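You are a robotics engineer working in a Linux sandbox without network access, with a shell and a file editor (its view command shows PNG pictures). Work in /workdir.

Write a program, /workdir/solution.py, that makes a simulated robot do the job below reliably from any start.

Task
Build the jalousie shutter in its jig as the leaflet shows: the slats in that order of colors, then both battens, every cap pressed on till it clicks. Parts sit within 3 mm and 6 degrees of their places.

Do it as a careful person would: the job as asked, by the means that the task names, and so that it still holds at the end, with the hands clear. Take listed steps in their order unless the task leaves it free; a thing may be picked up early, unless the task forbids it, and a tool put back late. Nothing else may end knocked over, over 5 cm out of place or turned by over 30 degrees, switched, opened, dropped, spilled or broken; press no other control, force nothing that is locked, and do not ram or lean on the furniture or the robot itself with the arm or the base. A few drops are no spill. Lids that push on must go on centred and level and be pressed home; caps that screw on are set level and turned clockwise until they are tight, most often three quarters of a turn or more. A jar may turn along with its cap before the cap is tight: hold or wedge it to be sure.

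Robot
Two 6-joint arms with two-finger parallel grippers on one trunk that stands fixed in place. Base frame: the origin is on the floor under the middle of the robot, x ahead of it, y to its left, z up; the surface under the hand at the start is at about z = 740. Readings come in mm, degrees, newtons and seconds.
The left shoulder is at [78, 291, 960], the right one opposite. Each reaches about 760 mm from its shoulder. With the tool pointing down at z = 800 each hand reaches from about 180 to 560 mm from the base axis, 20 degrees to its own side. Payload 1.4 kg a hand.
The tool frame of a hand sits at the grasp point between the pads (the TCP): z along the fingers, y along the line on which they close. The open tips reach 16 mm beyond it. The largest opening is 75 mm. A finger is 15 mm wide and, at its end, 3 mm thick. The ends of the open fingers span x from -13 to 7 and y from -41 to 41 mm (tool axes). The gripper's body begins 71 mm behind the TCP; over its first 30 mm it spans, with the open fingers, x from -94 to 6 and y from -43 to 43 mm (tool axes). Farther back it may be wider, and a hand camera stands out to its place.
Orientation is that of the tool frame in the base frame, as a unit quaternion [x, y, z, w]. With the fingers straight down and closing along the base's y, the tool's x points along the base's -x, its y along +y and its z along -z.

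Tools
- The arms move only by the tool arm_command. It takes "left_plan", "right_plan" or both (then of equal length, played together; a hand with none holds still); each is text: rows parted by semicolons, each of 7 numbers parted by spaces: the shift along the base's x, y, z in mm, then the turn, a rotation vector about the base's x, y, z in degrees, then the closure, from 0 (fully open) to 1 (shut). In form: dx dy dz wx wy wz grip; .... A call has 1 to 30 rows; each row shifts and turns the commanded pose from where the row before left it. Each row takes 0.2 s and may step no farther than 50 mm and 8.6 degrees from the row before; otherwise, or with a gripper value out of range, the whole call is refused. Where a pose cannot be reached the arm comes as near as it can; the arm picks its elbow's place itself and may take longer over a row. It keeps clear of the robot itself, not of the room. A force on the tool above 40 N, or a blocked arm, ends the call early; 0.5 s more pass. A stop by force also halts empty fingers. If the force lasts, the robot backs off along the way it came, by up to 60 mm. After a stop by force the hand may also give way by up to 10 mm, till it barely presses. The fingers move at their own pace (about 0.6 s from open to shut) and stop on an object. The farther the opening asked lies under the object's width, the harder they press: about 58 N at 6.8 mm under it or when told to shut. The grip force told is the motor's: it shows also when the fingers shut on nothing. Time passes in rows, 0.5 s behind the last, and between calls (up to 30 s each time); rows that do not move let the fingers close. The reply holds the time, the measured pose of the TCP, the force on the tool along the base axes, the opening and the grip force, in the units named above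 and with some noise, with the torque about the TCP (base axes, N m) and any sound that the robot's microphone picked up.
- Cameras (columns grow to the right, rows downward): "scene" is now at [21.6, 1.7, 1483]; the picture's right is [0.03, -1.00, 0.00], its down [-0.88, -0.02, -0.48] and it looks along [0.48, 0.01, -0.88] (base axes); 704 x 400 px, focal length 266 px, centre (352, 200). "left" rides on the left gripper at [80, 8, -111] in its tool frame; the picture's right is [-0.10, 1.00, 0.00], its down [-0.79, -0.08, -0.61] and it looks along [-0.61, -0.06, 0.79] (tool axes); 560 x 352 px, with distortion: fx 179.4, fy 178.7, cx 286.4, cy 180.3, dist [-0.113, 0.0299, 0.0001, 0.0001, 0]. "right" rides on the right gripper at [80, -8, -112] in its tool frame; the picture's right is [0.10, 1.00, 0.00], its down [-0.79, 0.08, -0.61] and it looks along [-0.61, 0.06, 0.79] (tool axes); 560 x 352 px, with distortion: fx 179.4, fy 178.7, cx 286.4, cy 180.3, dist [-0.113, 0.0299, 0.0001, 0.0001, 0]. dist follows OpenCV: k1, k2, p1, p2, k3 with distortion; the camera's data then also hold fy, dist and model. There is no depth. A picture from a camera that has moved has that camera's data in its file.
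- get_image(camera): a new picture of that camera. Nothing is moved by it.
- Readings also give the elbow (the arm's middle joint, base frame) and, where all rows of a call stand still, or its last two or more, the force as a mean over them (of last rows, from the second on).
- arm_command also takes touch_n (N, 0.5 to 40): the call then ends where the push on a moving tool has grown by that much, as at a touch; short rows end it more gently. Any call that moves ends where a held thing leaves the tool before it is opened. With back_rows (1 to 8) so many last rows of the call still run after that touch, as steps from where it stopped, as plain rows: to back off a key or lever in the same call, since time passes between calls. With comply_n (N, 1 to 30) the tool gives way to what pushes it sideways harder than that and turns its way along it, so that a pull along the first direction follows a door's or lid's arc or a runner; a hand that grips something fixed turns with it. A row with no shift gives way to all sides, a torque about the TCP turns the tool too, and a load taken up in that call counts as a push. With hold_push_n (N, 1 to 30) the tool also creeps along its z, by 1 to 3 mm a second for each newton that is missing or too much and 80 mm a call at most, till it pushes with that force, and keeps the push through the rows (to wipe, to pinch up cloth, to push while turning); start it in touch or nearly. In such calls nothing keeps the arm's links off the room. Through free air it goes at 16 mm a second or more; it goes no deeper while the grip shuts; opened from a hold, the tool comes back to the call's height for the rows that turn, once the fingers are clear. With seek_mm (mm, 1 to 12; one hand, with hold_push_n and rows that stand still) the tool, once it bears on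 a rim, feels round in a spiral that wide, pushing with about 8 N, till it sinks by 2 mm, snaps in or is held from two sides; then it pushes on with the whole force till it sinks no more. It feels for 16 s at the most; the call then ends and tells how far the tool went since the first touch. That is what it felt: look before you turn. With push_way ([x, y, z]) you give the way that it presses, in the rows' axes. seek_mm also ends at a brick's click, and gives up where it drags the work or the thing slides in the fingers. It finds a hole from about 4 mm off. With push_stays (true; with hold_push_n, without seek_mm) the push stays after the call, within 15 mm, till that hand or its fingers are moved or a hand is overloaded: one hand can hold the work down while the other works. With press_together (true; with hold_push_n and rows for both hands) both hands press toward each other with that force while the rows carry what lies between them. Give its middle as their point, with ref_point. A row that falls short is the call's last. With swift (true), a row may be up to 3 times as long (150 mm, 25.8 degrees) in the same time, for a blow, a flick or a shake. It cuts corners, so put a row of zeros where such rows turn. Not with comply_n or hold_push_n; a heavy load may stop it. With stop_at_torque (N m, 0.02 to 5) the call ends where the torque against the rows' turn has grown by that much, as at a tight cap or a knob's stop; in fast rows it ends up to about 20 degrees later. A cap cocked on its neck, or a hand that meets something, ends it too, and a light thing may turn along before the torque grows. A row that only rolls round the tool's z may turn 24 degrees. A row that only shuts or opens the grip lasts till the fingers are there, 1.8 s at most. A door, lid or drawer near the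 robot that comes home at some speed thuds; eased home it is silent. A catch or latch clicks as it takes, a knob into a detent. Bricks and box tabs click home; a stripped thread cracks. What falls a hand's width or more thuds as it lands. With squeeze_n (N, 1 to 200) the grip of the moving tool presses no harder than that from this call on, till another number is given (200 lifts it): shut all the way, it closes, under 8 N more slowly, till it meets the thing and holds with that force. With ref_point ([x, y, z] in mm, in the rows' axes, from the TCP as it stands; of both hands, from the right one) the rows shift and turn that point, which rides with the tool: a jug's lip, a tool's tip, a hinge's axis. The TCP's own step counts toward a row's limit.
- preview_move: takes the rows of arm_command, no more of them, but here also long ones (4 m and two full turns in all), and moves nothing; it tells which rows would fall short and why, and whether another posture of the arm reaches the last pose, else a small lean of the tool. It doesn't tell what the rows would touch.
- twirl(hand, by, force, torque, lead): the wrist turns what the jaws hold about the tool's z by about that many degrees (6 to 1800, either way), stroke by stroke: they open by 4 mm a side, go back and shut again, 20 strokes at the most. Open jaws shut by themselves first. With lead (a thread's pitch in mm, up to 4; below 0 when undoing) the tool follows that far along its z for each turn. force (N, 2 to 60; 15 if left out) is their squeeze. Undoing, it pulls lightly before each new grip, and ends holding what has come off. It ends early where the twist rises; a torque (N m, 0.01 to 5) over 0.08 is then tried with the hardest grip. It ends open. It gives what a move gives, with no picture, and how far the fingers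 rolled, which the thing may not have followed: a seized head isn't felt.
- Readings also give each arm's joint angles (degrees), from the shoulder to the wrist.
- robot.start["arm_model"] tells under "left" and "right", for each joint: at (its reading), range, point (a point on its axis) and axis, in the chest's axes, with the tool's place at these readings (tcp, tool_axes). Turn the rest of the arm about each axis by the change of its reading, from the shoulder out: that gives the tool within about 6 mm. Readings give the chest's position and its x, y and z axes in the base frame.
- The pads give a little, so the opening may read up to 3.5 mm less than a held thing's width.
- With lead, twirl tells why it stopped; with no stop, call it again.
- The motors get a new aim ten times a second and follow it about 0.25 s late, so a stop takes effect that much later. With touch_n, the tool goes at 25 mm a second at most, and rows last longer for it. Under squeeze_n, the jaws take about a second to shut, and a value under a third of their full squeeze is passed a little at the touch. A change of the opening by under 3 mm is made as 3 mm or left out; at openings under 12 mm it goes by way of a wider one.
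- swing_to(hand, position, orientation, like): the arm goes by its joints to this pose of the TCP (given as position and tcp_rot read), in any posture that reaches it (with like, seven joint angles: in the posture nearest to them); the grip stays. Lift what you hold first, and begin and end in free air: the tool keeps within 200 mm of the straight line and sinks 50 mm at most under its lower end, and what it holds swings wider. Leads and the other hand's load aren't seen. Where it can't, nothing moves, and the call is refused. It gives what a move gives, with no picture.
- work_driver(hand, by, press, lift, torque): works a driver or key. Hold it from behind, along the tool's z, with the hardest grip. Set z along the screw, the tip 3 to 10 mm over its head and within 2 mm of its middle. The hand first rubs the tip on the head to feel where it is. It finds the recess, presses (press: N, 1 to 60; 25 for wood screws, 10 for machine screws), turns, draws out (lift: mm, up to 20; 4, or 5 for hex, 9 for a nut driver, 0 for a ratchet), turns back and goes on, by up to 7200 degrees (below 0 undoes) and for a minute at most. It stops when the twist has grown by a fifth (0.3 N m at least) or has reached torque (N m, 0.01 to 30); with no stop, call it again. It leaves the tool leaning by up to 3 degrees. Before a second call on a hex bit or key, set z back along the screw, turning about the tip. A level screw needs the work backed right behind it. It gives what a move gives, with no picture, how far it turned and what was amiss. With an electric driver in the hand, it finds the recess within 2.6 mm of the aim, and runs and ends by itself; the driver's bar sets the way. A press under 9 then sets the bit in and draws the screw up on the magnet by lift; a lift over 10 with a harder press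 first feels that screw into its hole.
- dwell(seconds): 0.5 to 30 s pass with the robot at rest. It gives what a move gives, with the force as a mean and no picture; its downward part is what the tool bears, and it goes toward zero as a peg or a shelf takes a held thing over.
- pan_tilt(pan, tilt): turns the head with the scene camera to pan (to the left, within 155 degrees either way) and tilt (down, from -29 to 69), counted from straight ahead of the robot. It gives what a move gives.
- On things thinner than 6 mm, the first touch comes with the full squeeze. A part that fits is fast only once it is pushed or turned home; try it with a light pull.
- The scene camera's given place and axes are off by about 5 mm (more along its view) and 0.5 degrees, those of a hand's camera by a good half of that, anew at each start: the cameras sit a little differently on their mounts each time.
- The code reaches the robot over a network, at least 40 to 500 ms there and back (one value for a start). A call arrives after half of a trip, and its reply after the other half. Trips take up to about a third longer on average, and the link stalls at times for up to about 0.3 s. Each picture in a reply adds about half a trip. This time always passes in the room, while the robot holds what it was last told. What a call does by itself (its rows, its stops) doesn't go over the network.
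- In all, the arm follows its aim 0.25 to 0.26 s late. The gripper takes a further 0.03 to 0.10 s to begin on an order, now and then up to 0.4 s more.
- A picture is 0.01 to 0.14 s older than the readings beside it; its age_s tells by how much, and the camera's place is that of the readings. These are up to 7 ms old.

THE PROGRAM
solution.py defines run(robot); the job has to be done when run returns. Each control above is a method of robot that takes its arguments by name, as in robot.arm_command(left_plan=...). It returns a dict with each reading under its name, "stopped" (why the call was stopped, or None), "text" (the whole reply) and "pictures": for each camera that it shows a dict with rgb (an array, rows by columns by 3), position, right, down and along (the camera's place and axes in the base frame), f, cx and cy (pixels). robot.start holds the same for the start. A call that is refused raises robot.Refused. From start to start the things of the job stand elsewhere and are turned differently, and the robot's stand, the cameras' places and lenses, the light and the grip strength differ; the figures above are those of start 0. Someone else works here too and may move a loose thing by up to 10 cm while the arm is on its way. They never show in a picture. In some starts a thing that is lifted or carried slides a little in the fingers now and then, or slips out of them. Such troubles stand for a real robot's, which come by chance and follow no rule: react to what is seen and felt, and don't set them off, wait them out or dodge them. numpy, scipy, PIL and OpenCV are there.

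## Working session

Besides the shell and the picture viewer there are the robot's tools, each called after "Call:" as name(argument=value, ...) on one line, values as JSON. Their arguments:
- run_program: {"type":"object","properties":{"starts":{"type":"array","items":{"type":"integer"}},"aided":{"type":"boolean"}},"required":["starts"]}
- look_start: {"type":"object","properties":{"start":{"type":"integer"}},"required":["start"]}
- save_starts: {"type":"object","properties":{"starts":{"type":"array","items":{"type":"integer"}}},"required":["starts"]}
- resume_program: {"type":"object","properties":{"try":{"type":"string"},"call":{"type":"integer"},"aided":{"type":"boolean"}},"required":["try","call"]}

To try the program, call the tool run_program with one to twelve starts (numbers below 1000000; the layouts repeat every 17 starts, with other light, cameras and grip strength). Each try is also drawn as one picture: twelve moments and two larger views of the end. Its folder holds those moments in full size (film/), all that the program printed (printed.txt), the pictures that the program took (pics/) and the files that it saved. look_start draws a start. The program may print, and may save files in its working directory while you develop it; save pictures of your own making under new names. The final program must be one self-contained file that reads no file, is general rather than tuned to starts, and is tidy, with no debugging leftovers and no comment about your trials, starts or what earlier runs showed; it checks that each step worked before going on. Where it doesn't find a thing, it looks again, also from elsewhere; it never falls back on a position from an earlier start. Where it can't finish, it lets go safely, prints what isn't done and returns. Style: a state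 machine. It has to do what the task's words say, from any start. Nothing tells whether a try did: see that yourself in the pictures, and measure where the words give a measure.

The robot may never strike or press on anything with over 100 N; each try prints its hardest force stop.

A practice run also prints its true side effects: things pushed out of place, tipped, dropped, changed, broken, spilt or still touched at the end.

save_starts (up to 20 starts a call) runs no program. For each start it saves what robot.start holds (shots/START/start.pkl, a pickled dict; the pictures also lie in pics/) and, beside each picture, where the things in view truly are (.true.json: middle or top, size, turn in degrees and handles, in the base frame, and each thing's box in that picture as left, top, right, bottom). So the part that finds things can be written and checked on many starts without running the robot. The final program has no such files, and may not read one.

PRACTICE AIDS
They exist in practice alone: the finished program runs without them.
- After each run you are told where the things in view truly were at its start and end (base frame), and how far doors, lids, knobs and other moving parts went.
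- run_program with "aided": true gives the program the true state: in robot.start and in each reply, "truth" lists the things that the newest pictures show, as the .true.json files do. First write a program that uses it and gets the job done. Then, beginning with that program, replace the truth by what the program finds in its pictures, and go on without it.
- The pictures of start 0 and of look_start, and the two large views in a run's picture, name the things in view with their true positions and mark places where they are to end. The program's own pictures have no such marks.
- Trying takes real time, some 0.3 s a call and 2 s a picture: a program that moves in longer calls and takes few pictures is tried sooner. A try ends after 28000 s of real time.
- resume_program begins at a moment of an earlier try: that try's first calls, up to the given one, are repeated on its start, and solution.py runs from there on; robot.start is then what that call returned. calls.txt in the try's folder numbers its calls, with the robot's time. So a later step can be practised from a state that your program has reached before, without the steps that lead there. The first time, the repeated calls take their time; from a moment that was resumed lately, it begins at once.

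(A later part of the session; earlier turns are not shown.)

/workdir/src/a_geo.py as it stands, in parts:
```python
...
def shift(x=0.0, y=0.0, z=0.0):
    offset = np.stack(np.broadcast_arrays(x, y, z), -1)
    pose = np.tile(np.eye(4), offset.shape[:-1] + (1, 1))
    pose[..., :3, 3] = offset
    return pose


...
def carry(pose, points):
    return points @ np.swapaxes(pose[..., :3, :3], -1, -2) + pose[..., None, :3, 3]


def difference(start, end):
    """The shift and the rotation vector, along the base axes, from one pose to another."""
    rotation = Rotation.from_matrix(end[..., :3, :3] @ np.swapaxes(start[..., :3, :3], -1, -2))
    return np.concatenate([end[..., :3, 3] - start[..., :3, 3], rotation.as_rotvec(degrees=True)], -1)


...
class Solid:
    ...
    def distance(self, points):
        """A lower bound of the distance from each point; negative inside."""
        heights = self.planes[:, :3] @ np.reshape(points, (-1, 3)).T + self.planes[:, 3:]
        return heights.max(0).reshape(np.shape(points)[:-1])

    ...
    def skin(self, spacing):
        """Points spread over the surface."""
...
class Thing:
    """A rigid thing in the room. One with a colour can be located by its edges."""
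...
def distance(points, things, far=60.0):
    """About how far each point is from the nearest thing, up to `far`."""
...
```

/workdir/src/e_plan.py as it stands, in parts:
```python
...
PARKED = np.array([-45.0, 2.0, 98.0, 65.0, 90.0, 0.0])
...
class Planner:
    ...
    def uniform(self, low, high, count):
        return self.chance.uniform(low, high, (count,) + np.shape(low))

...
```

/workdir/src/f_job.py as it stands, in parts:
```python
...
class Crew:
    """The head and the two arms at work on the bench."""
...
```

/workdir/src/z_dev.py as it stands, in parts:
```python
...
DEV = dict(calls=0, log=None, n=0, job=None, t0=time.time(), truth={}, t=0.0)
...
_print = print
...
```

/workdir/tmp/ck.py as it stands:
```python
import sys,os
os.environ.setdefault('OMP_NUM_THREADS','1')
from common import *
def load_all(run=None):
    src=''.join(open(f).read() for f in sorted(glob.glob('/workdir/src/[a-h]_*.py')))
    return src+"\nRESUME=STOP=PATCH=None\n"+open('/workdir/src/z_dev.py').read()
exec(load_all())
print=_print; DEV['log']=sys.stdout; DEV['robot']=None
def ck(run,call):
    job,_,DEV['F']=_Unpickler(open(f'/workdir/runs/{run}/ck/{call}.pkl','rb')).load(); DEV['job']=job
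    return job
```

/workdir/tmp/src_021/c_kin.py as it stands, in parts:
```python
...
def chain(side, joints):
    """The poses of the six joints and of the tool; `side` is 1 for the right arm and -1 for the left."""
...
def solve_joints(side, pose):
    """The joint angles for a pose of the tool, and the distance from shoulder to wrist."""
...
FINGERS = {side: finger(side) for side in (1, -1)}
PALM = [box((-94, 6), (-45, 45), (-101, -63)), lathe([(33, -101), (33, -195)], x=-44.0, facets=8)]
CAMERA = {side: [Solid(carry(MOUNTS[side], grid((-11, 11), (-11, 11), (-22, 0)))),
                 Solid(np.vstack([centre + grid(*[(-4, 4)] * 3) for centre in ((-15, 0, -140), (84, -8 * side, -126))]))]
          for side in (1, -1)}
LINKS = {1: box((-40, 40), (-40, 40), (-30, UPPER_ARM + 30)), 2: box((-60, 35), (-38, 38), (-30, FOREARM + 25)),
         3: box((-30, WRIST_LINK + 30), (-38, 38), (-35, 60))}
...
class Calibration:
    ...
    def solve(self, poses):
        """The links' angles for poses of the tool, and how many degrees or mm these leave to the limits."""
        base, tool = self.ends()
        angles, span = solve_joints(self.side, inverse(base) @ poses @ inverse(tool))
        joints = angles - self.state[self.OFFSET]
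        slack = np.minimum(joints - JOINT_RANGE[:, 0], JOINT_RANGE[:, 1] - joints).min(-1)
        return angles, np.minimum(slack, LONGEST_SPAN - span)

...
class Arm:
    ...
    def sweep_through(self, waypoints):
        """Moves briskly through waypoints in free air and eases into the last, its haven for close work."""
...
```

```bash
cd /workdir; sed -n 341,700p src/f_job.py
```

```text
        bench, colour = self.crew.bench, self.lacking() or self.berth.colour
        known, bench.mirages = self.stock(colour), bench.mirages[-1:] if self.setbacks % 2 else []
        for view in self.crew.outlooks():
            bench.take_stock(view)
            if self.stock(colour) != known:
                return self.choose
        raise Trouble(f'a {colour} part is not in sight')

    def choose(self):
        """Chooses a part and a grip. Caps that would be hard to get later are brought nearer before the battens go on."""
        self.replan()
        planner, parts = self.crew.planner, self.stock(self.berth.colour)
        caps = self.stock('brass') if self.berth.kind is Batten else []
        self.stranded = [cap for cap in caps if planner.fetching(cap) > HARD_TO_GET]
        errand = planner.errand(self.stranded, 12.0 if self.setbacks < 3 else 3.0)
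        choice = None if errand or not self.stranded else planner.rake_grip(parts, self.stranded)
        errand = errand or (None if choice else planner.errand(self.stranded))
        if errand:
            self.berth, *choice = errand
        choice = choice or planner.first_grip(parts, self.berth)
        if choice is None:
            return self.setback(f'no grip brings a part to {self.berth.name}', self.search)
        self.part, self.arm, self.grip = choice
        return self.examine if self.berth.kind is Cap else self.pick

    def examine(self):
        """Looks at the chosen cap from two sides; one that has fallen over is first set upright."""
        crew, cap = self.crew, self.part
        self.arm.opening = FULL_OPENING
        views = crew.look_around(cap, [self.arm] * 2)
        crew.spot(cap, views[-1], 3.0, 8.0)
        find_attitude(cap, views, crew.things())
        self.find(views[-1], 1.5, 5.0)
        if not cap.stands():
            errand = crew.planner.errand([cap])
            if errand is None:
                raise Trouble('the fallen cap cannot be gripped')
            self.berth, self.part, self.arm, self.grip = errand
        return self.pick

    def find(self, view, *sizes):
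        """Finds the chosen part again in a view that should show it."""
        if self.crew.in_sight(self.part, view) and not self.crew.spot(self.part, view, *sizes):
            self.crew.bench.mirages.append(self.part.place())
            raise Trouble('the part is not where it was seen')

    def pick(self):
        crew, arm, part = self.crew, self.arm, self.part
        crew.park(crew.other(arm))
        arm.opening, crew.link.clicked = FULL_OPENING, False
        self.tries = self.entries = self.rakes = 0
        crew.go_to(arm, shift(z=STAND_OFF + 10) @ part.pose @ self.best_turn().poses[0])
        view = crew.look(arm)
        self.find(view, 3.0, 8.0)
        for thing in crew.bench.loose:
            if thing is not part and not isinstance(thing, Slat) and norm(thing.place() - part.place()) < 220:
                crew.spot(thing, view, 2.5)
        grip = self.best_turn()
        arm.opening = min(grip.widths[0] + GAPE, FULL_OPENING)
        crew.go_to(arm, shift(z=STAND_OFF - 10) @ part.pose @ grip.poses[0])
        arm.settle(shift(z=18.0) @ part.pose @ grip.poses[0], UPRIGHT, 3.0)
        self.find(crew.look(arm), 1.5, 5.0)
        crew.close_on(arm, part, grip, UPRIGHT)
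        crew.bench.loose.remove(part)
        arm.line(shift(z=STAND_OFF) @ arm.tool(), 6)
        arm.haven = None
        return self.carry

    def best_turn(self):
        """The chosen grip, turned by the part's symmetry that suits its place best."""
        costs = self.crew.planner.picking(self.arm, self.part, self.grip)[0]
        if not np.isfinite(costs.min()):
            raise Trouble('the part cannot be gripped as planned')
        return self.grip.under(SYMMETRIES[type(self.part)])[costs.argmin()]

    def held(self):
        return Grips(self.arm.grip, self.arm.width, 0.0)

    def carry(self):
        """Decides how the held part goes on."""
        arm, planner = self.arm, self.crew.planner
        if self.berth is not self.todo[0]:
            return self.set_down
        self.stranded = [cap for cap in self.stranded if self.rakes < 4 and planner.fetching(cap) > HARD_TO_GET]
        for cap in self.stranded:
            strokes = list(planner.raking(arm, cap, self.part, self.held(), 1))
            if strokes:
                self.stroke = (cap, *min(strokes, key=lambda stroke: stroke[0])[2:])
                return self.rake
        self.stranded = []
        direct, weary = planner.placing(arm, self.berth, self.held()).min(), self.tries >= 3
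        if self.berth.kind is Cap:
            return self.present if np.isfinite(direct) and not weary else self.relay
        self.swap = None if direct < 5 and not weary else planner.hand_over(arm, self.berth, 1)
        if np.isfinite(direct) and (self.swap is None or (direct < self.swap[0] + 1 and not weary)):
            return self.present
        self.swap = self.swap or planner.hand_over(arm, self.berth, 2)
        if self.swap is None:
            return self.setback('the part cannot be passed on', self.put_aside if self.setbacks % 3 == 2 else self.carry)
        return self.hand_over

    def rake(self):
        """Draws a cap nearer with the side of the held batten."""
        crew, arm, (cap, end, stroke) = self.crew, self.arm, self.stroke
        start, drawn = shift(*-stroke) @ end, shift(*stroke - RUN_UP * unit(stroke))
        self.rakes += 1
        crew.go_to(arm, shift(z=STAND_OFF) @ start @ arm.grip)
        crew.refine(arm, arm, 2.0)
        arm.settle(start @ arm.grip, UPRIGHT, 4.0)
        arm.haven = None
        arm.line(end @ arm.grip, 4)
        arm.line(shift(*-12 * unit(stroke)) @ end @ arm.grip, 4)
        arm.line(shift(z=STAND_OFF) @ arm.tool(), 6)
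        arm.haven, cap.pose = None, drawn @ cap.pose
        crew.park_both()
        crew.take_stock()
        self.stranded = self.stock('brass')
        return self.carry

    def hand_over(self):
        crew, giver, taker, part = self.crew, self.arm, self.crew.other(self.arm), self.part
        _, grip, meeting = self.swap
        crew.park(taker)
        crew.go_to(giver, meeting @ giver.grip)
        crew.go(taker, crew.planner.lookouts(taker, part, giver.body(), giver.body()))
        crew.measure(giver, [taker], 3.0)
        if not crew.planner.can_meet(giver, grip, part.pose, 2):
            raise Trouble('the part does not sit in the hand as planned')
        crew.go_to(taker, part.pose @ grip.poses[0] @ shift(z=-STAND_OFF - 15))
        for back, size in ((STAND_OFF + 15, 3.0), (24, 1.5)):
            tool = part.pose @ grip.poses[0]
            taker.settle(tool @ shift(z=-back), tool[:3, Z], 3.0)
            crew.refine(giver, taker, size)
            taker.opening = grip.widths[0] + GAPE
        crew.close_on(taker, part, grip, tool[:3, Z])
        self.arm, taker.haven, self.tries, self.entries = taker, None, 0, 0
        crew.let_go(giver, STAND_OFF + 15)
        crew.park(giver)
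        return self.carry

    def relay(self):
        """Chooses a spot on the table from which the held cap can be taken anew."""
        planner = self.crew.planner
        costs = {spot: cost + planner.placing(self.arm, spot, self.held()).min()
                 for spot, cost in planner.relays(self.berth)}
        if not np.isfinite(min(costs.values(), default=np.inf)):
            return self.put_aside
        self.berth = min(costs, key=costs.get)
        return self.set_down

    def set_down(self):
        crew, arm = self.crew, self.arm
        crew.park(crew.other(arm))
        costs = crew.planner.placing(arm, self.berth, self.held())[0, :, 0]
        if not np.isfinite(costs.min()):
            return self.put_aside
        crew.put_down(arm, self.berth.targets[costs.argmin()] @ arm.grip)
        return self.survey

    def put_aside(self):
        """Puts a part down wherever it can be, to take it anew."""
        self.crew.park(self.crew.other(self.arm))
        self.crew.put_down(self.arm, self.crew.planner.resting(self.arm))
        return self.survey

    def present(self):
        """Holds the part before its berth, and brings the other hand's camera to watch."""
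        crew, arm, berth, watcher = self.crew, self.arm, self.berth, self.crew.other(self.arm)
        self.tries += 1
        self.target = berth.targets[crew.planner.placing(arm, berth, self.held())[0].min(1).argmin()]
        lengths = berth.entry + 3, berth.entry + 25, self.release()
        poses = np.array([berth.short_of(self.target, length) for length in lengths])
        crew.park(watcher)
        crew.go_to(arm, poses[1] @ arm.grip)
        crew.go(watcher, crew.planner.watching(arm, poses))
        crew.measure(arm, [watcher, arm], 2.5)
        self.release()
        return self.align

    def release(self):
        """How far from home the part is best let go, as it now sits in the hand."""
        costs = self.crew.planner.placing(self.arm, self.berth, self.held())[0]
        costs = costs[gap(self.berth.targets, self.target)[1].argmin()]
        if not np.isfinite(costs.min()):
            raise Trouble('the hand has no room with the part as it sits')
        return self.berth.releases[costs.argmin()]

    def align(self):
        """Lines the part up just before its berth; after a blocked entry it aims a little to one side."""
        crew, arm, berth = self.crew, self.arm, self.berth
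        aside = berth.home[:3, :3] @ turn(Z, 137.5 * self.entries)[:3, Y] * 0.8 * np.sqrt(self.entries)
        poised = shift(*aside) @ berth.short_of(self.target, berth.entry + 3)
        arm.settle(poised @ arm.grip, berth.way, 0.9)
        for _ in range(3):
            crew.measure(arm, [crew.other(arm), arm], 1.0)
            self.release()
            miss = berth.aside(self.part.pose, poised)
            if miss > 0.7 or abs(berth.behind(self.part.pose, poised)) > 2.5:
                arm.settle(poised @ arm.grip, berth.way, 0.5)
            if miss < 1.2:
                break
        self.entries += 1
        self.aimed = shift(*aside) @ self.target
        return self.press if berth.kind is Cap else self.insert

    def insert(self):
        crew, arm, berth = self.crew, self.arm, self.berth
        for length in berth.stops:
            arm.line(berth.short_of(self.aimed, length) @ arm.grip, 1.5)
            if arm.lag(berth.way) > 6.5:
                raise Trouble(f'{berth.name} does not go in')
        if not self.has_entered():
            self.swing_in()
            if not self.has_entered():
                raise Trouble(f'{berth.name} has not gone in at both ends')
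        arm.line(berth.short_of(self.target, self.release()) @ arm.grip, 3)
        crew.let_go(arm)
        return self.check

    def has_entered(self):
        self.crew.measure(self.arm, [self.crew.other(self.arm), self.arm], 1.5)
        return self.berth.behind(self.part.pose, self.target) < 0.82 * self.berth.entry

    def swing_in(self):
        """Swings the part to and fro about its deeper end, so that the other end finds its way in."""
        ends = carry(self.part.pose, grid((-0.72, 0.72), (0,), (0,)) * self.part.SOLID.extent)
        pivot = shift(*ends[(ends @ self.berth.way).argmax()])
        tool = inverse(pivot) @ self.berth.short_of(self.target, self.berth.stops[-1]) @ self.arm.grip
        for angle in (2.0, -2.0, 0.0):
            self.arm.line(moved(pivot, np.r_[0, 0, 0, angle * self.berth.way]) @ tool, 1.0)

    def press(self):
        """Lowers the cap, nudges it on if it has caught on the edge of its pin, and presses till it clicks."""
        crew, arm, berth = self.crew, self.arm, self.berth
        arm.line(self.aimed @ arm.grip, 1.0)
        if arm.lag(berth.way) > 4.2:
            crew.bear_down(arm, berth.way, PRESSES[:1])
        if arm.lag(berth.way) > 4.2 and not crew.link.clicked:
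            raise Trouble(f'{berth.name} does not go over its pin')
        crew.bear_down(arm, berth.way, PRESSES)
        if not crew.link.clicked or berth.behind(self.part.pose, self.target) > 6:
            crew.link.clicked = False
            raise Trouble(f'{berth.name} does not click')
        self.accept()
        crew.let_go(arm)
        return self.survey

    def accept(self):
        """Counts the part as fitted."""
        self.part.pose, self.target, self.setbacks, self.rounds = self.berth.home, None, 0, 0
        self.crew.bench.add_fitted(self.part)
        self.todo.pop(0)

    def find_in_berth(self, views):
        """Finds the part on its way into its berth; tells whether it is there."""
        part, berth, fits = self.part, self.berth, []
        pairs = [(view, part) for view in views]
        for share in (0.0, 0.15, 0.4, 0.7):
            part.pose = berth.short_of(self.target, share * berth.entry)
            covariance = spread(part, (1, 1, 2.5, 1, 1.5, 1), part.pose)
            fits.append(best_fit(part, pairs, self.crew.things(), covariance, 0.75, 4))
            if fits[-1].share > 0.75:
                break
        fit = max(fits, key=lambda fit: fit.count * fit.share)
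        part.pose = fit.pose
        return fit.count > 12 and fit.share > 0.45 and berth.aside(part.pose, self.target) < 5

    def is_home(self):
        if self.berth.kind is Cap:
            return self.crew.link.clicked
        return self.berth.behind(self.part.pose, self.target) < 2.5

    def check(self):
        if not (self.find_in_berth([self.crew.look(arm) for arm in self.crew.arms]) and self.is_home()):
            return self.inspect
        self.accept()
        return self.survey

    def inspect(self):
        """Looks at the berth again, from each side, with the hands out of the way."""
        self.crew.park_both()
        self.part.pose = self.target
        views = self.crew.look_around(self.part, self.crew.arms)
        self.crew.park_both()
        if not self.find_in_berth(views):
            self.target = None
            raise Trouble(f'{self.berth.name} is not in its place')
        if not self.is_home():
            return self.setback(f'{self.berth.name} is not home', self.push_home)
        self.accept()
        return self.survey

    def push_home(self):
        """Pushes, with shut fingers, the end of the part that is farthest from home."""
        crew, berth, part = self.crew, self.berth, self.part
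        ends = grid((0.0,) if berth.kind is Cap else (-0.5, 0.0, 0.5), (0,), (1,)) * berth.kind.SOLID.extent
        ends = carry(inverse(self.target) @ berth.home, ends)
        points, homes = carry(part.pose, ends), carry(self.target, ends)
        lags = (homes - points) @ berth.way
        end = lags.argmax() if np.ptp(lags) > 1.5 else len(ends) // 2
        self.arm, tool = crew.planner.poking(part, homes[end], berth.way, lags[end] + 20)
        self.arm.opening = 0.0
        crew.go_to(self.arm, berth.short_of(tool, lags[end] + 20))
        crew.look(self.arm)
        self.arm.settle(berth.short_of(tool, lags[end] + 4), berth.way)
        self.arm.line(tool, 1.5)
        crew.bear_down(self.arm, berth.way, PRESSES if berth.kind is Cap else PRESSES[:1])
        self.arm.line(self.arm.haven, 5)
        return self.inspect

    def recover(self):
        crew = self.crew
        for arm in sorted(crew.arms, key=Arm.holds):
            crew.draw_back(arm)
        if crew.bench is None:
            return self.find_bench
        self.replan()
        if self.todo is None:
            return self.calibrate
        if self.arm and self.arm.part:
            return self.carry
        return self.survey if self.target is None else self.inspect

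    def give_up(self):
        crew = self.crew
        for arm in crew.arms * 2:
            with contextlib.suppress(Trouble, ValueError):
                crew.draw_back(arm)
                if arm.part:
                    crew.put_down(arm, crew.planner.resting(arm))
                if crew.planner:
                    crew.park(arm)
        print('not done:', ', '.join(berth.name for berth in self.todo) if self.todo else 'the shutter')

    @staticmethod
    def finish():
        print('the shutter is built')


def run(robot):
    Job(robot).run()
```

```bash
cd /workdir; cat src/z_dev.py; cat build.py; cat tmp/t52.py; cat tmp/t51.py; cat tmp/ed.py; ls runs
```

```text
# ================================================================ DEV ONLY
import pickle, time, os, sys, traceback
np.set_printoptions(suppress=True, linewidth=220, precision=2)
DEV = dict(calls=0, log=None, n=0, job=None, t0=time.time(), truth={}, t=0.0)
def dlog(*a):
    if DEV['log'] is None: DEV['log'] = open('dev.txt', 'w')
    print('[%d %.0fs/%.0fs]' % (DEV['calls'], DEV['t'], time.time() - DEV['t0']), *a, file=DEV['log'], flush=True)
def _overlay(view, edge_list, text, k=2):
    im = cv2.resize(np.clip(view.rgb, 0, 255).astype(np.uint8)[..., ::-1], None, fx=k, fy=k, interpolation=cv2.INTER_CUBIC)
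    im = np.ascontiguousarray(im)
    for e in edge_list:
        for p, o, t in zip(e.pixels, e.offsets / e.tolerances * .7, e.trust):
            c = tuple(int(round(v * 16)) for v in (p + .5) * k - .5)
            cv2.circle(im, c, 20, (0, 255, 0) if t > 0.25 and abs(o) < 0.8 else (255, 0, 255), -1, cv2.LINE_AA, 4)
    if im.shape[1] != 704 * k: im = np.ascontiguousarray(im[::-1, ::-1])
    cv2.putText(im, text, (4, 18), 0, .6, (0, 255, 255), 1)
    return im
_best_fit = best_fit
def best_fit(mover, pairs, things, covariance, enough, tries):
    start = mover.pose
    fit = _best_fit(mover, pairs, things, covariance, enough, tries)
    DEV['n'] += 1
    kind = type(pairs[0][1]).__name__
    d = difference(start, fit.pose)
    each = [(int(((np.abs(e.offsets) < 1.15 * e.tolerances) & (e.trust > .25)).sum()), len(e.points)) for e in fit.edges if len(e.points)]
    text = 'f%03d %s n=%d share=%.2f merit=%.2f' % (DEV['n'], kind, fit.count, fit.share, fit.merit)
    dlog('   ', text, each, 'moved', d, 'sd', np.sqrt(np.diag(fit.covariance)))
    os.makedirs('ov', exist_ok=True)
    saved = [(v, v.rgb, v.hue, v.saturation, v.shades) for v in dict.fromkeys(v for v, _ in pairs)]
    for v, *_ in saved: v.rgb, v.hue, v.saturation, v.shades = None, None, None, {}
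    with open('ov/f%03d.pkl' % DEV['n'], 'wb') as f: _Pickler(f).dump((mover, start, pairs, things, covariance, DEV.get('last_truth')))
    for v, *rest in saved: v.rgb, v.hue, v.saturation, v.shades = rest
    views = list(dict.fromkeys(v for v, _ in pairs))
    cv2.imwrite('ov/f%03d.jpg' % DEV['n'], np.vstack([_overlay(v, [e for e in fit.edges if e.view is v], text) for v in views]), [1, 88])
    return fit
_call, _picture = Link.call, Link.picture
def _note_truth(r):
    for t in r.get('truth') or []:
        DEV['truth'].setdefault(t['name'], {})[tuple(t['centre'])] = (DEV['calls'], t)
def call(self, control, **kw):
    DEV['calls'] += 1
    try: r = _call(self, control, **kw)
    except Trouble as e:
        dlog('REFUSED', control, kw, e); raise
    DEV['t'] = r['t']
    known = ('t:', 'left_', 'right_', 'chest', 'head', 'left joints', 'right joints')
    extra = [l for l in r['text'].split('\n') if not l.startswith(known)]
    side = 'left' if 'left_plan' in kw or kw.get('hand') == 'left' else 'right'
    rows = kw.get(side + '_plan', '').count(';') + 1
    dlog('      call', control, side, rows, {k: v for k, v in kw.items() if 'plan' not in k and k not in ('position', 'orientation', 'hand')} or '', 'F', r[side + '_force'], 'w', r[side + '_grip_width'], r['stopped'] or '', extra or '')
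    return r
def picture(self, camera):
    DEV['calls'] += 1
    r = self.ask('get_image', camera=camera)
    DEV['last_truth'] = r.get('truth')
    dlog('      picture', camera)
    DEV.setdefault('pics', {})[r['pictures'][camera]['rgb'][::16, ::16].tobytes()] = (DEV['calls'], camera)
    return r['pictures'][camera]
Link.call, Link.picture = call, picture
_view_init = View.__init__
def view_init(self, lens, pose, parts, rgb=None):
    _view_init(self, lens, pose, parts, rgb)
    if rgb is not None: self.source = DEV.get('pics', {}).get(rgb[::16, ::16].tobytes())
View.__init__ = view_init
_send = Arm.send
def send(self, orders, **k):
    before = self.joints
    r = _send(self, orders, **k)
    with open('moves.pkl', 'ab') as f:
        pickle.dump(dict(call=DEV['calls'], name=self.name, state=DEV['job'].state.__name__, orders=solve_joints(self.side, np.array(orders))[0], before=before, joints=self.joints, sense=self.sense, held=self.part is not None, read=self.reading('joint angles'), force=self.reading('force')), f)
    return r
Arm.send = send
_settle = Arm.settle
def settle(self, pose, *a, **k):
    r = _settle(self, pose, *a, **k)
    dlog('    settled', self.name, difference(pose, self.tool()), 'q', self.joints.round())
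    return r
Arm.settle = settle
_line = Arm.line
def line(self, pose, *a, **k):
    r = _line(self, pose, *a, **k)
    dlog('    line end', self.name, difference(pose, self.tool()))
    return r
Arm.line = line
_locate = Crew.locate
def locate(self, part, views, *a):
    r = _locate(self, part, views, *a)
    job = DEV['job']
    rel = part.place() - self.bench.frame.place()
    msg = ''
    T = DEV.get('last_truth') or []
    F = DEV.setdefault('F', None)
    for t in T:
        if t['name'] == 'shutter frame' and F is None: F = DEV['F'] = np.r_[t['centre'][:2], TABLE]
    key = {Slat: 'slat', Batten: 'batten', Cap: 'cap'}[type(part)]
    c = [np.array(t['centre']) - F for t in T if t['name'].endswith(key)] if F is not None else []
    if c:
        rel = carry(inverse(self.bench.frame.pose), part.place()[None])[0]
        msg = 'truth err %s' % (rel - min(c, key=lambda p: norm(p - rel))).round(1)
    if job.target is not None and job.state.__name__ in ('present', 'insert', 'check', 'press', 'align', 'push_home'):
        msg += ' in berth axes %s' % difference(np.eye(4), inverse(job.berth.home) @ part.pose @ inverse(job.target) @ job.berth.home)
    dlog('    locate', r, rel.round(1), msg)
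    return r
Crew.locate = locate
_find_attitude = find_attitude
def find_attitude(cap, views, things):
    DEV['n'] += 1
    saved = [(v, v.rgb, v.hue, v.saturation, v.shades) for v in views]
    for v, *_ in saved: v.rgb, v.hue, v.saturation, v.shades = None, None, None, {}
    with open('ov/f%03d.pkl' % DEV['n'], 'wb') as f: _Pickler(f).dump((cap, cap.pose, [(v, cap) for v in views], things, None, DEV.get('last_truth')))
    for v, *rest in saved: v.rgb, v.hue, v.saturation, v.shades = rest
    s = _find_attitude(cap, views, things)
    cv2.imwrite('ov/f%03d.jpg' % DEV['n'], np.vstack([_overlay(v, [Edges(v, cap, things).search(1.5)], '') for v in views]), [1, 88])
    dlog('    f%03d attitude' % DEV['n'], cap.pose[:3, Z], np.array(s), [t['centre'] for t in DEV.get('last_truth') or [] if t['name'].endswith('cap') and norm(t['centre'] - cap.place()) < 30])
class _Pickler(pickle.Pickler):
    def persistent_id(self, obj):
        if obj is DEV['robot']: return ('robot',)
        if isinstance(obj, type) and globals().get(obj.__name__) is obj and obj.__module__ == Job.__module__: return ('class', obj.__name__)
class _Unpickler(pickle.Unpickler):
    def persistent_load(self, key):
        return DEV['robot'] if key[0] == 'robot' else globals()[key[1]]
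_step = Job.step
def step(self):
    name = self.state.__name__
    os.makedirs('ck', exist_ok=True)
    try:
        with open('ck/%d.pkl' % DEV['calls'], 'wb') as f: _Pickler(f).dump((self, DEV['n'], DEV.get('F')))
    except Exception as e: dlog('no checkpoint', e)
    dlog('STATE', name, getattr(self.berth, 'name', ''), getattr(self.arm, 'name', ''))
    if STOP and eval(STOP): self.state = None; return
    state = self.state
    def guarded():
        try: return state()
        except (ValueError, cv2.error): dlog(traceback.format_exc()); raise
    guarded.__name__ = name; self.state = guarded
    _step(self)
    if name in ('check', 'inspect'): dlog('   verdict', self.state.__name__)
    if name in ('choose', 'examine') and self.state in (self.pick, self.examine):
        P = self.grip.poses[0]
        dlog('   chose', self.arm.name, self.part.place().round(), 'pad', carry(P, PAD[None])[0].round(), 'z', P[:3, 2], 'cost', self.grip.costs)
    if name in ('survey', 'find_bench', 'rake', 'search') and self.crew.bench:
        dlog('   stock', ' '.join('%s%s' % (p.colour[:2], carry(inverse(self.crew.bench.frame.pose), p.place()[None])[0].round().astype(int).tolist()) for p in self.crew.bench.loose))
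    if name == 'calibrate':
        for arm in self.crew.arms: dlog('   calibration', arm.name, 'mount', difference(MOUNTS[arm.side], arm.calibration.mount), '\n', arm.calibration.state)
Job.step = step
_print = print
def print(*a, **k):
    if 'file' in k: return _print(*a, **k)
    seen = DEV.setdefault('said', {}); seen[a] = seen.get(a, 0) + 1
    if (seen[a] < 3 and 'leaflet shows' not in str(a[0])): _print(*a, **k)
    if 'file' not in k: dlog('PRINT', *a)
def run(robot):
    DEV['robot'] = robot
    if RESUME:
        with open(RESUME, 'rb') as f: job, DEV['n'], DEV['F'] = _Unpickler(f).load()
        DEV['calls'] = int(os.path.basename(RESUME)[:-4])
        if PATCH: exec(PATCH)
    else: job = Job(robot)
    DEV['job'] = job
    try: job.run()
    except Exception:
        dlog(traceback.format_exc()); _print(traceback.format_exc()[-700:])
    _print('real %.0f s, robot %.0f s, calls %d' % (time.time() - DEV['t0'], DEV['t'], DEV['calls']))
import sys,glob
args=dict(a.split('=',1) for a in sys.argv[1:] if '=' in a)
src=''.join(open(f).read() for f in sorted(glob.glob('/workdir/src/[a-h]_*.py')))
if 'final' not in sys.argv:
    src+='\nRESUME, STOP, PATCH = %r, %r, %r\n'%(args.get('resume') and '/workdir/runs/'+args['resume'],args.get('stop'),args.get('patch'))+open('/workdir/src/z_dev.py').read()
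    if 'extra' in args: src+=open(args['extra']).read()
compile(src,'solution.py','exec')
open('/workdir/solution.py','w').write(src); print(len(src.split('\n')),'lines')
import sys,pickle,re,glob
exec(open('ck.py').read())
for d in sorted(glob.glob('/workdir/runs/0[12]*_start*')):
    if not os.path.exists(d+'/dev.txt') or not os.path.exists(d+'/moves.pkl'): continue
    ev=[(int(l[1:].split()[0]),l) for l in open(d+'/dev.txt') if 'out of reach' in l]
    if not ev: continue
    M=[]
    with open(d+'/moves.pkl','rb') as f:
        while True:
            try: M.append(pickle.load(f))
            except EOFError: break
    for c,l in ev[:3]:
        i=next((i for i,m in enumerate(M) if m['call']>=c),None)
        if i is None: continue
        m=M[i]; nxt=next((x for x in M[i+1:] if x['name']==m['name']),m)
        oth=next((x['joints'] for x in M[i::-1] if x['name']!=m['name']),None)
        print(d[14:],c,m['name'],m['state'],re.search(r'left (\d+)|right (\d+)',l)[0],re.search(r'\(row.*degrees\)',l)[0][:90])
        print('     q',m['joints'].round(),'order-q',(m['orders'][-1]-m['joints']).round(1),'next',(nxt['orders'][-1]-nxt['joints']).round(1),'other',None if oth is None else oth.round())
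import sys,pickle
exec(open('ck.py').read())
run,a,b=sys.argv[1],int(sys.argv[2]),int(sys.argv[3])
with open(f'/workdir/runs/{run}/moves.pkl','rb') as f:
    while True:
        try: m=pickle.load(f)
        except EOFError: break
        if a<=m['call']<=b: print(m['call'],m['name'],m['state'],'order',m['orders'][-1].round(1),'joints',m['joints'].round(1),'read',m['read'], chain(-1,m['joints'])[6][:3,3].round())
def sub(f,a,b):
    f='/workdir/src/'+f; s=open(f).read(); assert s.count(a)==1,(f,s.count(a),a); open(f,'w').write(s.replace(a,b))
def between(f,a,b,new):
    f='/workdir/src/'+f; s=open(f).read(); assert s.count(a)==1,(f,s.count(a),a); i=s.index(a); j=s.index(b,i+1) if b else len(s); open(f,'w').write(s[:i]+new+s[j:])
002_start1
004_start0
005_start0
006_start0
007_start0
007_start1
007_start10
007_start11
007_start2
007_start3
007_start4
007_start5
007_start6
007_start7
007_start8
007_start9
008_start12
008_start13
008_start14
008_start15
008_start16
009_start0
010_start0
011_start0
012_start0
013_start0
014_start0
015_start2
015_start5
015_start7
015_start9
016_start1
016_start12
016_start2
016_start3
016_start4
016_start6
016_start7
016_start9
017_start12
018_start12
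019_start1
019_start2
019_start3
019_start4
019_start5
019_start6
019_start7
019_start9
020_start6
021_start0
021_start10
021_start11
021_start13
021_start14
021_start15
021_start16
021_start8
022_start13
023_start10
```

```bash
cd /workdir/tmp; OMP_NUM_THREADS=1 python3 t52.py 2>&1 | cut -c1-330 | tail -40
```

```text
019_start1 161 right present right 27 (row 23: the arm would meet the other arm; short by 4.0 mm and 1.0 degrees)
     q [ 15.  58.  49.  21.  39. -30.] order-q [ 0.4  0.8 -0.9 -0.3 -1.1 -0.9] next [ 0.  -1.5  1.9 -0.4 -0.3  0.3] other [ 31.  57.  57.  52. 132.  11.]
019_start2 218 right present right 27 (row 21: the arm would meet the other arm; short by 8.0 mm and 2.0 degrees)
     q [  8.  46.  90. -23.  38. -30.] order-q [ 1.6  2.  -0.9 -3.5 -2.5 -1.7] next [ 0.9 -6.2  7.2 -2.8 -2.1 -1.3] other [ 39.  60.  54.  47. 140.  14.]
021_start0 164 right present right 28 (row 23: the arm would meet the other arm; short by 5.0 mm and 1.0 degrees)
     q [  7.  42.  90. -15.  36. -39.] order-q [ 0.7  0.8  0.1 -2.1 -1.9 -1.4] next [ 0.5 -2.8  3.  -0.8 -0.5 -0.4] other [ 42.  59.  57.  39. 141.  18.]
021_start11 121 right present right 25 (row 20: the arm would meet the other arm; short by 10.0 mm and 2.0 degrees)
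     q [ 13.  46.  74.  10.  52. -33.] order-q [ 1.4  0.8  0.2 -2.2 -1.2 -1. ] next [ 1.2 -3.7  4.3 -1.  -0.7  0.1] other [ 35.  57.  57.  48. 136.  15.]
021_start8 212 right present right 23 (row 18: the arm would meet the other arm; short by 4.0 mm and 1.0 degrees)
     q [  4.  22. 113. -14.  53. -14.] order-q [ 1.1  0.5  0.  -1.1 -0.9 -0.2] next [ 1.1 -0.2 -0.  -0.4 -0.6  0. ] other [ 42.  66.  41.  60. 140.  24.]
023_start10 580 left pick left 17 (row 1: the arm would meet the robot's body; short by 4.0 mm and 4.0 degrees)
     q [ 70.  42.  94.  16. 136.  97.] order-q [-11.6  -3.9  -1.6   3.4 -31.1 -66. ] next [-10.8  -0.9  -0.1  -1.5 -31.  -64.4] other None
023_start10 582 left pick left 7 (row 1: the arm would meet the robot's body; short by 19.0 mm and 1.0 degrees)
     q [ 70.  42.  94.  16. 136.  97.] order-q [-10.8  -0.9  -0.1  -1.5 -31.  -64.4] next [-10.9  -1.    0.2  -1.6 -32.2 -65.2] other None
023_start10 601 left examine left 16 (row 8: joint 6 at its end (1 is at the shoulder); short by 23.0 mm and 6.0 degrees)
     q [ 60.  55.  55.  61. 137. 116.] order-q [ -1.3   0.9   5.1 -18.6 -12.  -52.4] next [  5.8   5.  -10.4  23.4  -1.  -55.7] other None
```

```bash
cd /workdir; grep -h "out of reach" runs/019_start1/dev.txt runs/023_start10/dev.txt | cut -c1-700 | head -5; cat tmp/ck.py; cat src/a_geo.py | sed -n 1,170p
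```

```text
[161 399s/561s]       call arm_command right 27  F [2.6, 0.6, 3.7] w 75.0  ['right hand out of reach, approached as far as the arm can: row 23 (row 23: the arm would meet the other arm; short by 4.0 mm and 1.0 degrees)']
[580 1535s/1764s]       call arm_command left 17  F [0.6, 0.2, 1.8] w 74.6  ["left hand out of reach, approached as far as the arm can: row 1 (row 1: the arm would meet the robot's body; short by 4.0 mm and 4.0 degrees)", 'stops so far: 1, the hardest at 47 N']
[582 1536s/1766s]       call arm_command left 7  F [-1.4, 5.6, 1.4] w 30.4  ["left hand out of reach, approached as far as the arm can: row 1 (row 1: the arm would meet the robot's body; short by 19.0 mm and 1.0 degrees)", 'stops so far: 1, the hardest at 47 N']
[601 1584s/1803s]       call arm_command left 16  F [-4.7, 10.6, -0.6] w 74.9  ['left hand out of reach, approached as far as the arm can: row 8 (row 8: joint 6 at its end (1 is at the shoulder); short by 23.0 mm and 6.0 degrees)', 'stops so far: 1, the hardest at 47 N']
import sys,os
os.environ.setdefault('OMP_NUM_THREADS','1')
from common import *
def load_all(run=None):
    src=''.join(open(f).read() for f in sorted(glob.glob('/workdir/src/[a-h]_*.py')))
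    return src+"\nRESUME=STOP=PATCH=None\n"+open('/workdir/src/z_dev.py').read()
exec(load_all())
print=_print; DEV['log']=sys.stdout; DEV['robot']=None
def ck(run,call):
    job,_,DEV['F']=_Unpickler(open(f'/workdir/runs/{run}/ck/{call}.pkl','rb')).load(); DEV['job']=job
    return job
"""Builds the jalousie shutter in its jig: six slats, two battens, four caps.

The shutter frame is the reference for everything. Cameras and parts are located by fitting
the edges of solid models to the pictures, and each arm is calibrated against the frame as
it works. Lengths are in mm, angles in degrees, and poses are 4 x 4 matrices in the base frame.
"""
import contextlib
import copy
import itertools
import re

import cv2
import numpy as np
from scipy.linalg import block_diag, eigvalsh
from scipy.sparse.csgraph import dijkstra
from scipy.spatial import ConvexHull
from scipy.spatial.transform import Rotation

X, Y, Z = 0, 1, 2
TABLE = 740.0


# ---------------------------------------------------------------- poses

def shift(x=0.0, y=0.0, z=0.0):
    offset = np.stack(np.broadcast_arrays(x, y, z), -1)
    pose = np.tile(np.eye(4), offset.shape[:-1] + (1, 1))
    pose[..., :3, 3] = offset
    return pose


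def turn(axis, degrees):
    angle = np.radians(degrees)
    i, j = (axis + 1) % 3, (axis + 2) % 3
    pose = np.tile(np.eye(4), np.shape(angle) + (1, 1))
    pose[..., i, i] = pose[..., j, j] = np.cos(angle)
    pose[..., j, i], pose[..., i, j] = np.sin(angle), -np.sin(angle)
    return pose


def inverse(pose):
    return np.linalg.inv(pose)


def carry(pose, points):
    return points @ np.swapaxes(pose[..., :3, :3], -1, -2) + pose[..., None, :3, 3]


def difference(start, end):
    """The shift and the rotation vector, along the base axes, from one pose to another."""
    rotation = Rotation.from_matrix(end[..., :3, :3] @ np.swapaxes(start[..., :3, :3], -1, -2))
    return np.concatenate([end[..., :3, 3] - start[..., :3, 3], rotation.as_rotvec(degrees=True)], -1)


def moved(pose, step):
    """A pose after a shift and a turn, both along the base axes."""
    step = np.asarray(step, float)
    result = pose.copy()
    result[..., :3, :3] = Rotation.from_rotvec(step[..., 3:], degrees=True).as_matrix() @ pose[..., :3, :3]
    result[..., :3, 3] += step[..., :3]
    return result


def gap(start, end):
    """The distance and the angle between two poses."""
    step = difference(start, end)
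    return norm(step[..., :3]), norm(step[..., 3:])


def norm(vectors):
    return np.linalg.norm(vectors, axis=-1)


def unit(vectors):
    return vectors / (norm(vectors)[..., None] + 1e-9)


def grid(*axes):
    return np.array(list(itertools.product(*axes)), float)


DOWN = turn(Y, 180.0)


# ---------------------------------------------------------------- solids

class Solid:
    """A convex body, given by its corners."""

    def __init__(self, corners):
        hull = ConvexHull(corners)
        self.corners = hull.points[hull.vertices]
        self.middle = (self.corners.min(0) + self.corners.max(0)) / 2
        self.extent = self.corners.max(0) - self.middle
        self.triangles = hull.points[hull.simplices]
        self.planes, face = np.unique(hull.equations.round(5) + 0.0, axis=0, return_inverse=True)
        edges = [(np.delete(hull.simplices[a], k), face[a], face[b])
                 for a, beside in enumerate(hull.neighbors) for k, b in enumerate(beside) if face[a] < face[b]]
        self.edges = hull.points[np.array([edge[0] for edge in edges])]
        self.sides = np.array([edge[1:] for edge in edges])

    def distance(self, points):
        """A lower bound of the distance from each point; negative inside."""
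        heights = self.planes[:, :3] @ np.reshape(points, (-1, 3)).T + self.planes[:, 3:]
        return heights.max(0).reshape(np.shape(points)[:-1])

    def hides(self, points, eye, grown):
        """Tells for each point whether the grown solid lies between it and the eye."""
        height = points @ self.planes[:, :3].T + self.planes[:, 3] - grown
        rise = (eye - points) @ self.planes[:, :3].T + 1e-9
        crossing = -height / rise
        enters = np.where(rise < 0, crossing, 3.0 / norm(eye - points)[:, None]).max(1)
        return enters < np.where(rise > 0, crossing, 1.0).min(1)

    def outline(self, eye, spacing, rounding):
        """Rows of point, tangent and inward direction along the silhouette, evenly spread as the eye sees them."""
        facing = self.planes[:, :3] @ eye + self.planes[:, 3] > 0
        on_rim, rows = facing[self.sides[:, 0]] != facing[self.sides[:, 1]], []
        for (a, b), faces in zip(self.edges[on_rim], self.planes[self.sides[on_rim], :3].sum(1)):
            outward = unit(np.cross(a - eye, b - a))
            outward *= np.sign(outward @ faces)
            count = max(1, round(norm(b - a) / spacing), round(norm(unit(a - eye) - unit(b - eye)) / 0.03))
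            odds = (np.arange(count) + 0.5) * norm(a - eye) / ((count - np.arange(count) - 0.5) * norm(b - eye))
            points = a + np.outer(odds / (1 + odds), b - a) + rounding * (outward - faces)
            rows += [(point, unit(b - a), -outward) for point in points]
        return np.reshape(rows, (-1, 3, 3))

    def skin(self, spacing):
        """Points spread over the surface."""
        points = [self.corners]
        for triangle in self.triangles:
            count = int(norm(triangle - np.roll(triangle, 1, 0)).max() / spacing * 2) + 1
            shares = np.array([(i, j, count - i - j) for i in range(count + 1) for j in range(count + 1 - i)])
            points.append(shares @ triangle / count)
        points = np.vstack(points)
        first = np.unique((points / spacing).round(), axis=0, return_index=True)[1]
        return points[np.union1d(first, np.arange(len(self.corners)))]


def along(a, b, spacing):
    count = max(1, int(norm(b - a) / spacing + 0.5))
    return a + (b - a) * (np.arange(count)[:, None] + 0.5) / count


def box(xs, ys, zs):
    return Solid(grid(xs, ys, zs))


def lathe(profile, x=0.0, y=0.0, facets=16):
    angles = np.linspace(0, 2 * np.pi, facets, endpoint=False)
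    return Solid([(x + r * np.cos(a), y + r * np.sin(a), z) for r, z in profile for a in angles])


class Thing:
    """A rigid thing in the room. One with a colour can be located by its edges."""
    spacing, rounding = 6.0, 0.0

    def __init__(self, solids, pose, colour=None):
        self.solids, self.pose, self.colour = solids, pose, colour

    def edges(self, eye):
        return np.concatenate([solid.outline(eye, self.spacing, self.rounding) for solid in self.solids])

    def place(self):
        return self.pose[:3, 3]


def distance(points, things, far=60.0):
    """About how far each point is from the nearest thing, up to `far`."""
    flat = np.reshape(points, (-1, 3))
```

```bash
cd /workdir/tmp; cat > t53.py <<'EOF'
exec(open('ck.py').read())
ev=[([15,58,49,21,39,-30],[31,57,57,52,132,11]),([8,46,90,-23,38,-30],[39,60,54,47,140,14]),([7,42,90,-15,36,-39],[42,59,57,39,141,18]),([13,46,74,10,52,-33],[35,57,57,48,136,15]),([4,22,113,-14,53,-14],[42,66,41,60,140,24])]
names=['f1','f2','palm','cam','L1','L2','L3']
def body(side,q):
    fr=chain(side,np.array(q,float))
    th=[Thing(FINGERS[s],fr[6]@shift(y=s*(37.5 if side==1 else 2))) for s in (1,-1)]+[Thing(PALM,fr[6]),Thing(CAMERA[side],fr[6])]+[Thing([s],fr[j]) for j,s in LINKS.items()]
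    return th,fr
for r,l in ev:
    R,fr=body(1,r); L,fl=body(-1,l)
    res=[]
    for i,a in enumerate(R):
        pts=np.vstack([carry(a.pose,s.skin(8)) for s in a.solids])
        for j,b in enumerate(L):
            res.append((round(distance(pts,[b],200).min()),names[i],names[j]))
    print(sorted(res)[:5], 'tcp',fr[6][:3,3].round(),fl[6][:3,3].round(), 'wr',fr[5][:3,3].round(),fl[5][:3,3].round())
EOF
OMP_NUM_THREADS=1 python3 t53.py; sed -n 170,292p ../src/a_geo.py
```

```text
[(30, 'f1', 'f2'), (32, 'f1', 'palm'), (33, 'f1', 'L3'), (51, 'f1', 'f1'), (52, 'palm', 'L3')] tcp [635. -26. 935.] [540. 134. 851.] wr [ 595. -157. 1040.] [495.  39. 987.]
[(29, 'f1', 'palm'), (34, 'f1', 'L3'), (37, 'f1', 'f2'), (45, 'palm', 'palm'), (51, 'palm', 'L3')] tcp [ 625. -102.  898.] [538.  68. 855.] wr [ 547. -232.  980.] [465. -28. 977.]
[(23, 'f1', 'palm'), (29, 'f1', 'f2'), (31, 'f1', 'L3'), (40, 'palm', 'palm'), (49, 'palm', 'L3')] tcp [ 618. -112.  918.] [538.  32. 853.] wr [ 541. -241. 1003.] [449. -51. 975.]
[(31, 'f1', 'L3'), (31, 'f1', 'palm'), (42, 'f1', 'f2'), (46, 'palm', 'palm'), (47, 'palm', 'L3')] tcp [623. -84. 903.] [542.  99. 858.] wr [ 556. -186. 1025.] [480.   6. 989.]
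[(22, 'f1', 'L3'), (38, 'palm', 'L3'), (45, 'f1', 'palm'), (61, 'f1', 'f2'), (79, 'f2', 'f2')] tcp [ 548. -174.  928.] [522.  40. 854.] wr [ 457. -272. 1036.] [454. -54. 981.]
    flat = np.reshape(points, (-1, 3))
    columns, result = np.ascontiguousarray(flat.T, np.float32), np.full(len(flat), far)
    low, high = columns.min(1, initial=np.inf), columns.max(1, initial=-np.inf)
    for thing in things:
        for solid in thing.solids:
            middle, reach = carry(thing.pose, solid.middle[None])[0], np.abs(thing.pose[:3, :3]) @ solid.extent + far
            if (middle - reach < high).all() and (middle + reach > low).all():
                near = np.flatnonzero((np.abs(columns - middle[:, None].astype(np.float32)) < reach[:, None]).all(0))
                result[near] = np.minimum(result[near], solid.distance(carry(inverse(thing.pose), flat[near])))
    return result.reshape(np.shape(points)[:-1])


# ---------------------------------------------------------------- the kit

FRAME_HALF, FRAME_INSIDE, FRAME_TOP = (98.0, 152.0), (66.7, 122.0), 47.0
GROOVES, GROOVE_SLANT, GROOVE_WIDTH = -105.0 + 36.0 * np.arange(6), 35.0, 7.8
PINS, PIN_RADIUS, PIN_TOP = grid((82.5, -82.5), (-110.0, 110.0)), 2.8, 64.0
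SLAT_HALF = np.array([75.0, 3.5, 23.0])
BATTEN_HALF = np.array([152.0, 15.5, 4.5])
CAP_RADIUS, CAP_HEIGHT = 8.0, 14.0
MOUTH = np.array([[0.0, 0.0, -CAP_HEIGHT / 2]])
SLAT_STANDS, HOLDER_PITCH = 31.0, 40.0
SLAT_COLOURS = ('red', 'yellow', 'blue')


class Frame(Thing):
    """The shutter frame, with its origin on the table, x across its rails and y toward its knob."""

    def __init__(self, pose):
        (xo, yo), (xi, yi), top = FRAME_HALF, FRAME_INSIDE, FRAME_TOP
        solids = [box((s * xi, s * xo), (-yo, yo), (0, top)) for s in (1, -1)]
        solids += [box((-xo, xo), (s * yi, s * yo), (0, top)) for s in (1, -1)]
        solids.append(lathe([(10, top), (10, 65)], y=137.0, facets=8))
        super().__init__(solids, pose, 'white')
        up, slope = (0, 0, 1), np.tan(np.radians(GROOVE_SLANT))
        half = GROOVE_WIDTH / 2 / np.cos(np.radians(GROOVE_SLANT))
        lines = [((-xo, -148, top), (-xo, 148, top), (1, 0, 0), up), ((-xo, -115, 0), (-xo, 115, 0), up, (-1, 0, 0))]
        for s in (1, -1):
            lines += [((-94, s * yo, top), (94, s * yo, top), (0, -s, 0), up),
                      ((-63, s * yi, top), (63, s * yi, top), (0, s, 0), up),
                      ((-60, s * yi, 0), (60, s * yi, 0), up, (0, -s, 0)),
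                      ((s * xi, -115, 0), (s * xi, 115, 0), up, (-s, 0, 0)),
                      ((s * xi, 90, top), (s * xi, 118, top), (s, 0, 0), up)]
            lines += [((s * xi, y + 11, top), (s * xi, y + 24, top), (s, 0, 0), up) for y in GROOVES[:-1]]
            lines += [((s * xi, y + w * half + slope * (top - 8), 8), (s * xi, y + w * half + slope * 10, top - 10),
                       (0, w, 0), (-s, 0, 0)) for y in GROOVES for w in (1, -1)]
        self.marks = np.array([(point, unit(b - a), bright, face) for a, b, bright, face in np.array(lines, float)
                               for point in along(a, b, 6.0 if a[Z] + b[Z] else 18.0)])

    def edges(self, eye):
        facing = (unit(eye - self.marks[:, 0]) * self.marks[:, 3]).sum(1) > 0.12
        return self.marks[facing, :3]


class Jig(Thing):
    def __init__(self, pose):
        corners = [box((x * 72, x * 122), (y * 126, y * 176), (0, 12)) for x, y in grid((1, -1), (1, -1))]
        super().__init__(corners, pose)


class Pin(Thing):
    SOLID = lathe([(PIN_RADIUS, FRAME_TOP), (PIN_RADIUS, PIN_TOP - 0.6), (PIN_RADIUS - 0.6, PIN_TOP)], facets=10)
    spacing = 1.6

    def __init__(self, pose):
        super().__init__([self.SOLID], pose, 'bronze')

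    def edges(self, eye):
        """From afar it is too thin to be measured."""
        return super().edges(eye) if norm(eye) < 380 else np.zeros((0, 3, 3))


class Slat(Thing):
    """Its x runs along its length, y through its thickness and z across its width."""
    SOLID, rounding = box(*zip(-SLAT_HALF, SLAT_HALF)), 1.0

    def __init__(self, pose, colour):
        super().__init__([self.SOLID], pose, colour)

    def stands(self):
        return abs(self.pose[Z, Z]) > 0.9


class Holder(Thing):
    """The piece of the holder that a slat stands in."""
    SOLIDS = [box((-45, 45), (-HOLDER_PITCH / 2, HOLDER_PITCH / 2), (-SLAT_STANDS, 22 - SLAT_STANDS))]

    def __init__(self, slat_pose):
        super().__init__(self.SOLIDS, slat_pose)


class Batten(Thing):
    """Its x runs along its length, y across its width and z along its holes."""
    SOLID, rounding = box(*zip(-BATTEN_HALF, BATTEN_HALF)), 1.0

    def __init__(self, pose):
        super().__init__([self.SOLID], pose, 'green')


class Cap(Thing):
    """Its z runs from its mouth to its dome."""
    SOLID = lathe([(CAP_RADIUS, -7), (CAP_RADIUS, 3.6), (6.6, 5.2), (3.5, 6.5), (0.5, 7)])
    spacing = 2.0

    def __init__(self, pose):
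        super().__init__([self.SOLID], pose, 'brass')

    def stands(self):
        return self.pose[Z, Z] > 0.9

    def edges(self, eye):
        """From nearby the dome's outline is lost in its glints."""
        rows = super().edges(eye)
        return rows[(rows[:, 0, Z] < 3.5) | (norm(eye) > 400)]


class Leaflet(Thing):
    """It stands on its lower edge; its y runs to the left and its z up the sheet."""
    LEAN, RAISED = 30.0, 13.0
    SOLIDS = [box((0, 4), (-210, 210), (0, 297))]

    def __init__(self, pose):
        super().__init__(self.SOLIDS, pose, 'white')
```

```bash
cd /workdir; cat > tmp/x5.py <<'EOF'

def run(robot):
    DEV['robot'] = robot
    crew = Crew(robot)
    class J: state = run
    DEV['job'] = J
    for arm in crew.arms: arm.sweep_through([PARKED])
    rng = np.random.default_rng(0); out = []
    def rows(arm, path):
        poses = chain(arm.side, np.array(path)); prev = arm.order; r = []
        for p in poses:
            r.append(' '.join('%.2f' % v for v in difference(prev, p)) + ' 0'); prev = p
        return ';'.join(r)
    for k in range(120):
        arm = crew.arms[k % 2]
        while True:
            goal = rng.uniform((80, 0, 30, -60, 20, -100), (120, 80, 140, 80, 160, 100))
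            mid = goal.copy(); mid[0] = 30
            path = list(np.linspace(arm.joints, mid, 8)[1:]) + list(np.linspace(mid, goal, 24)[1:])
            if np.abs(solve_joints(arm.side, chain(arm.side, np.array(path)))[0] - path).max() < 1: break
        try: t = robot.preview_move(**{arm.name + '_plan': rows(arm, path)})['text']
        except robot.Refused as e: t = 'REFUSED %s' % e
        out.append((arm.name, np.array(path), t))
    L, R = crew.arms; out2 = []
    for k in range(200):
        while True:
            P = shift(*rng.uniform((400, -60, 900), (520, 60, 1050)))
            ps = []
            for arm in (L, R):
                T = P.copy(); T[:3, :3] = Rotation.from_quat(rng.normal(size=4)).as_matrix()
                T = T @ shift(*rng.uniform((-30, -40, -20), (90, 40, 150))) if rng.random() < .5 else T @ shift(*rng.normal(0, 20, 3))
                line = shift(y=-arm.side * np.linspace(100, 0, 24)) @ T
                q, slack = arm.calibration.solve(line)
                if slack.min() < 8: break
                ps.append(np.vstack([np.linspace(arm.joints, q[0], 8)[1:-1], q]))
            else: break
        try: t = robot.preview_move(left_plan=rows(L, ps[0]), right_plan=rows(R, ps[1]))['text']
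        except robot.Refused as e: t = 'REFUSED %s' % e
        out2.append((ps, t))
    pickle.dump((out, out2), open('prev.pkl', 'wb'))
    _print(out[0][2][:500]); _print(out2[0][1][:500])
EOF
python3 build.py extra=tmp/x5.py
```

```text
2470 lines
```

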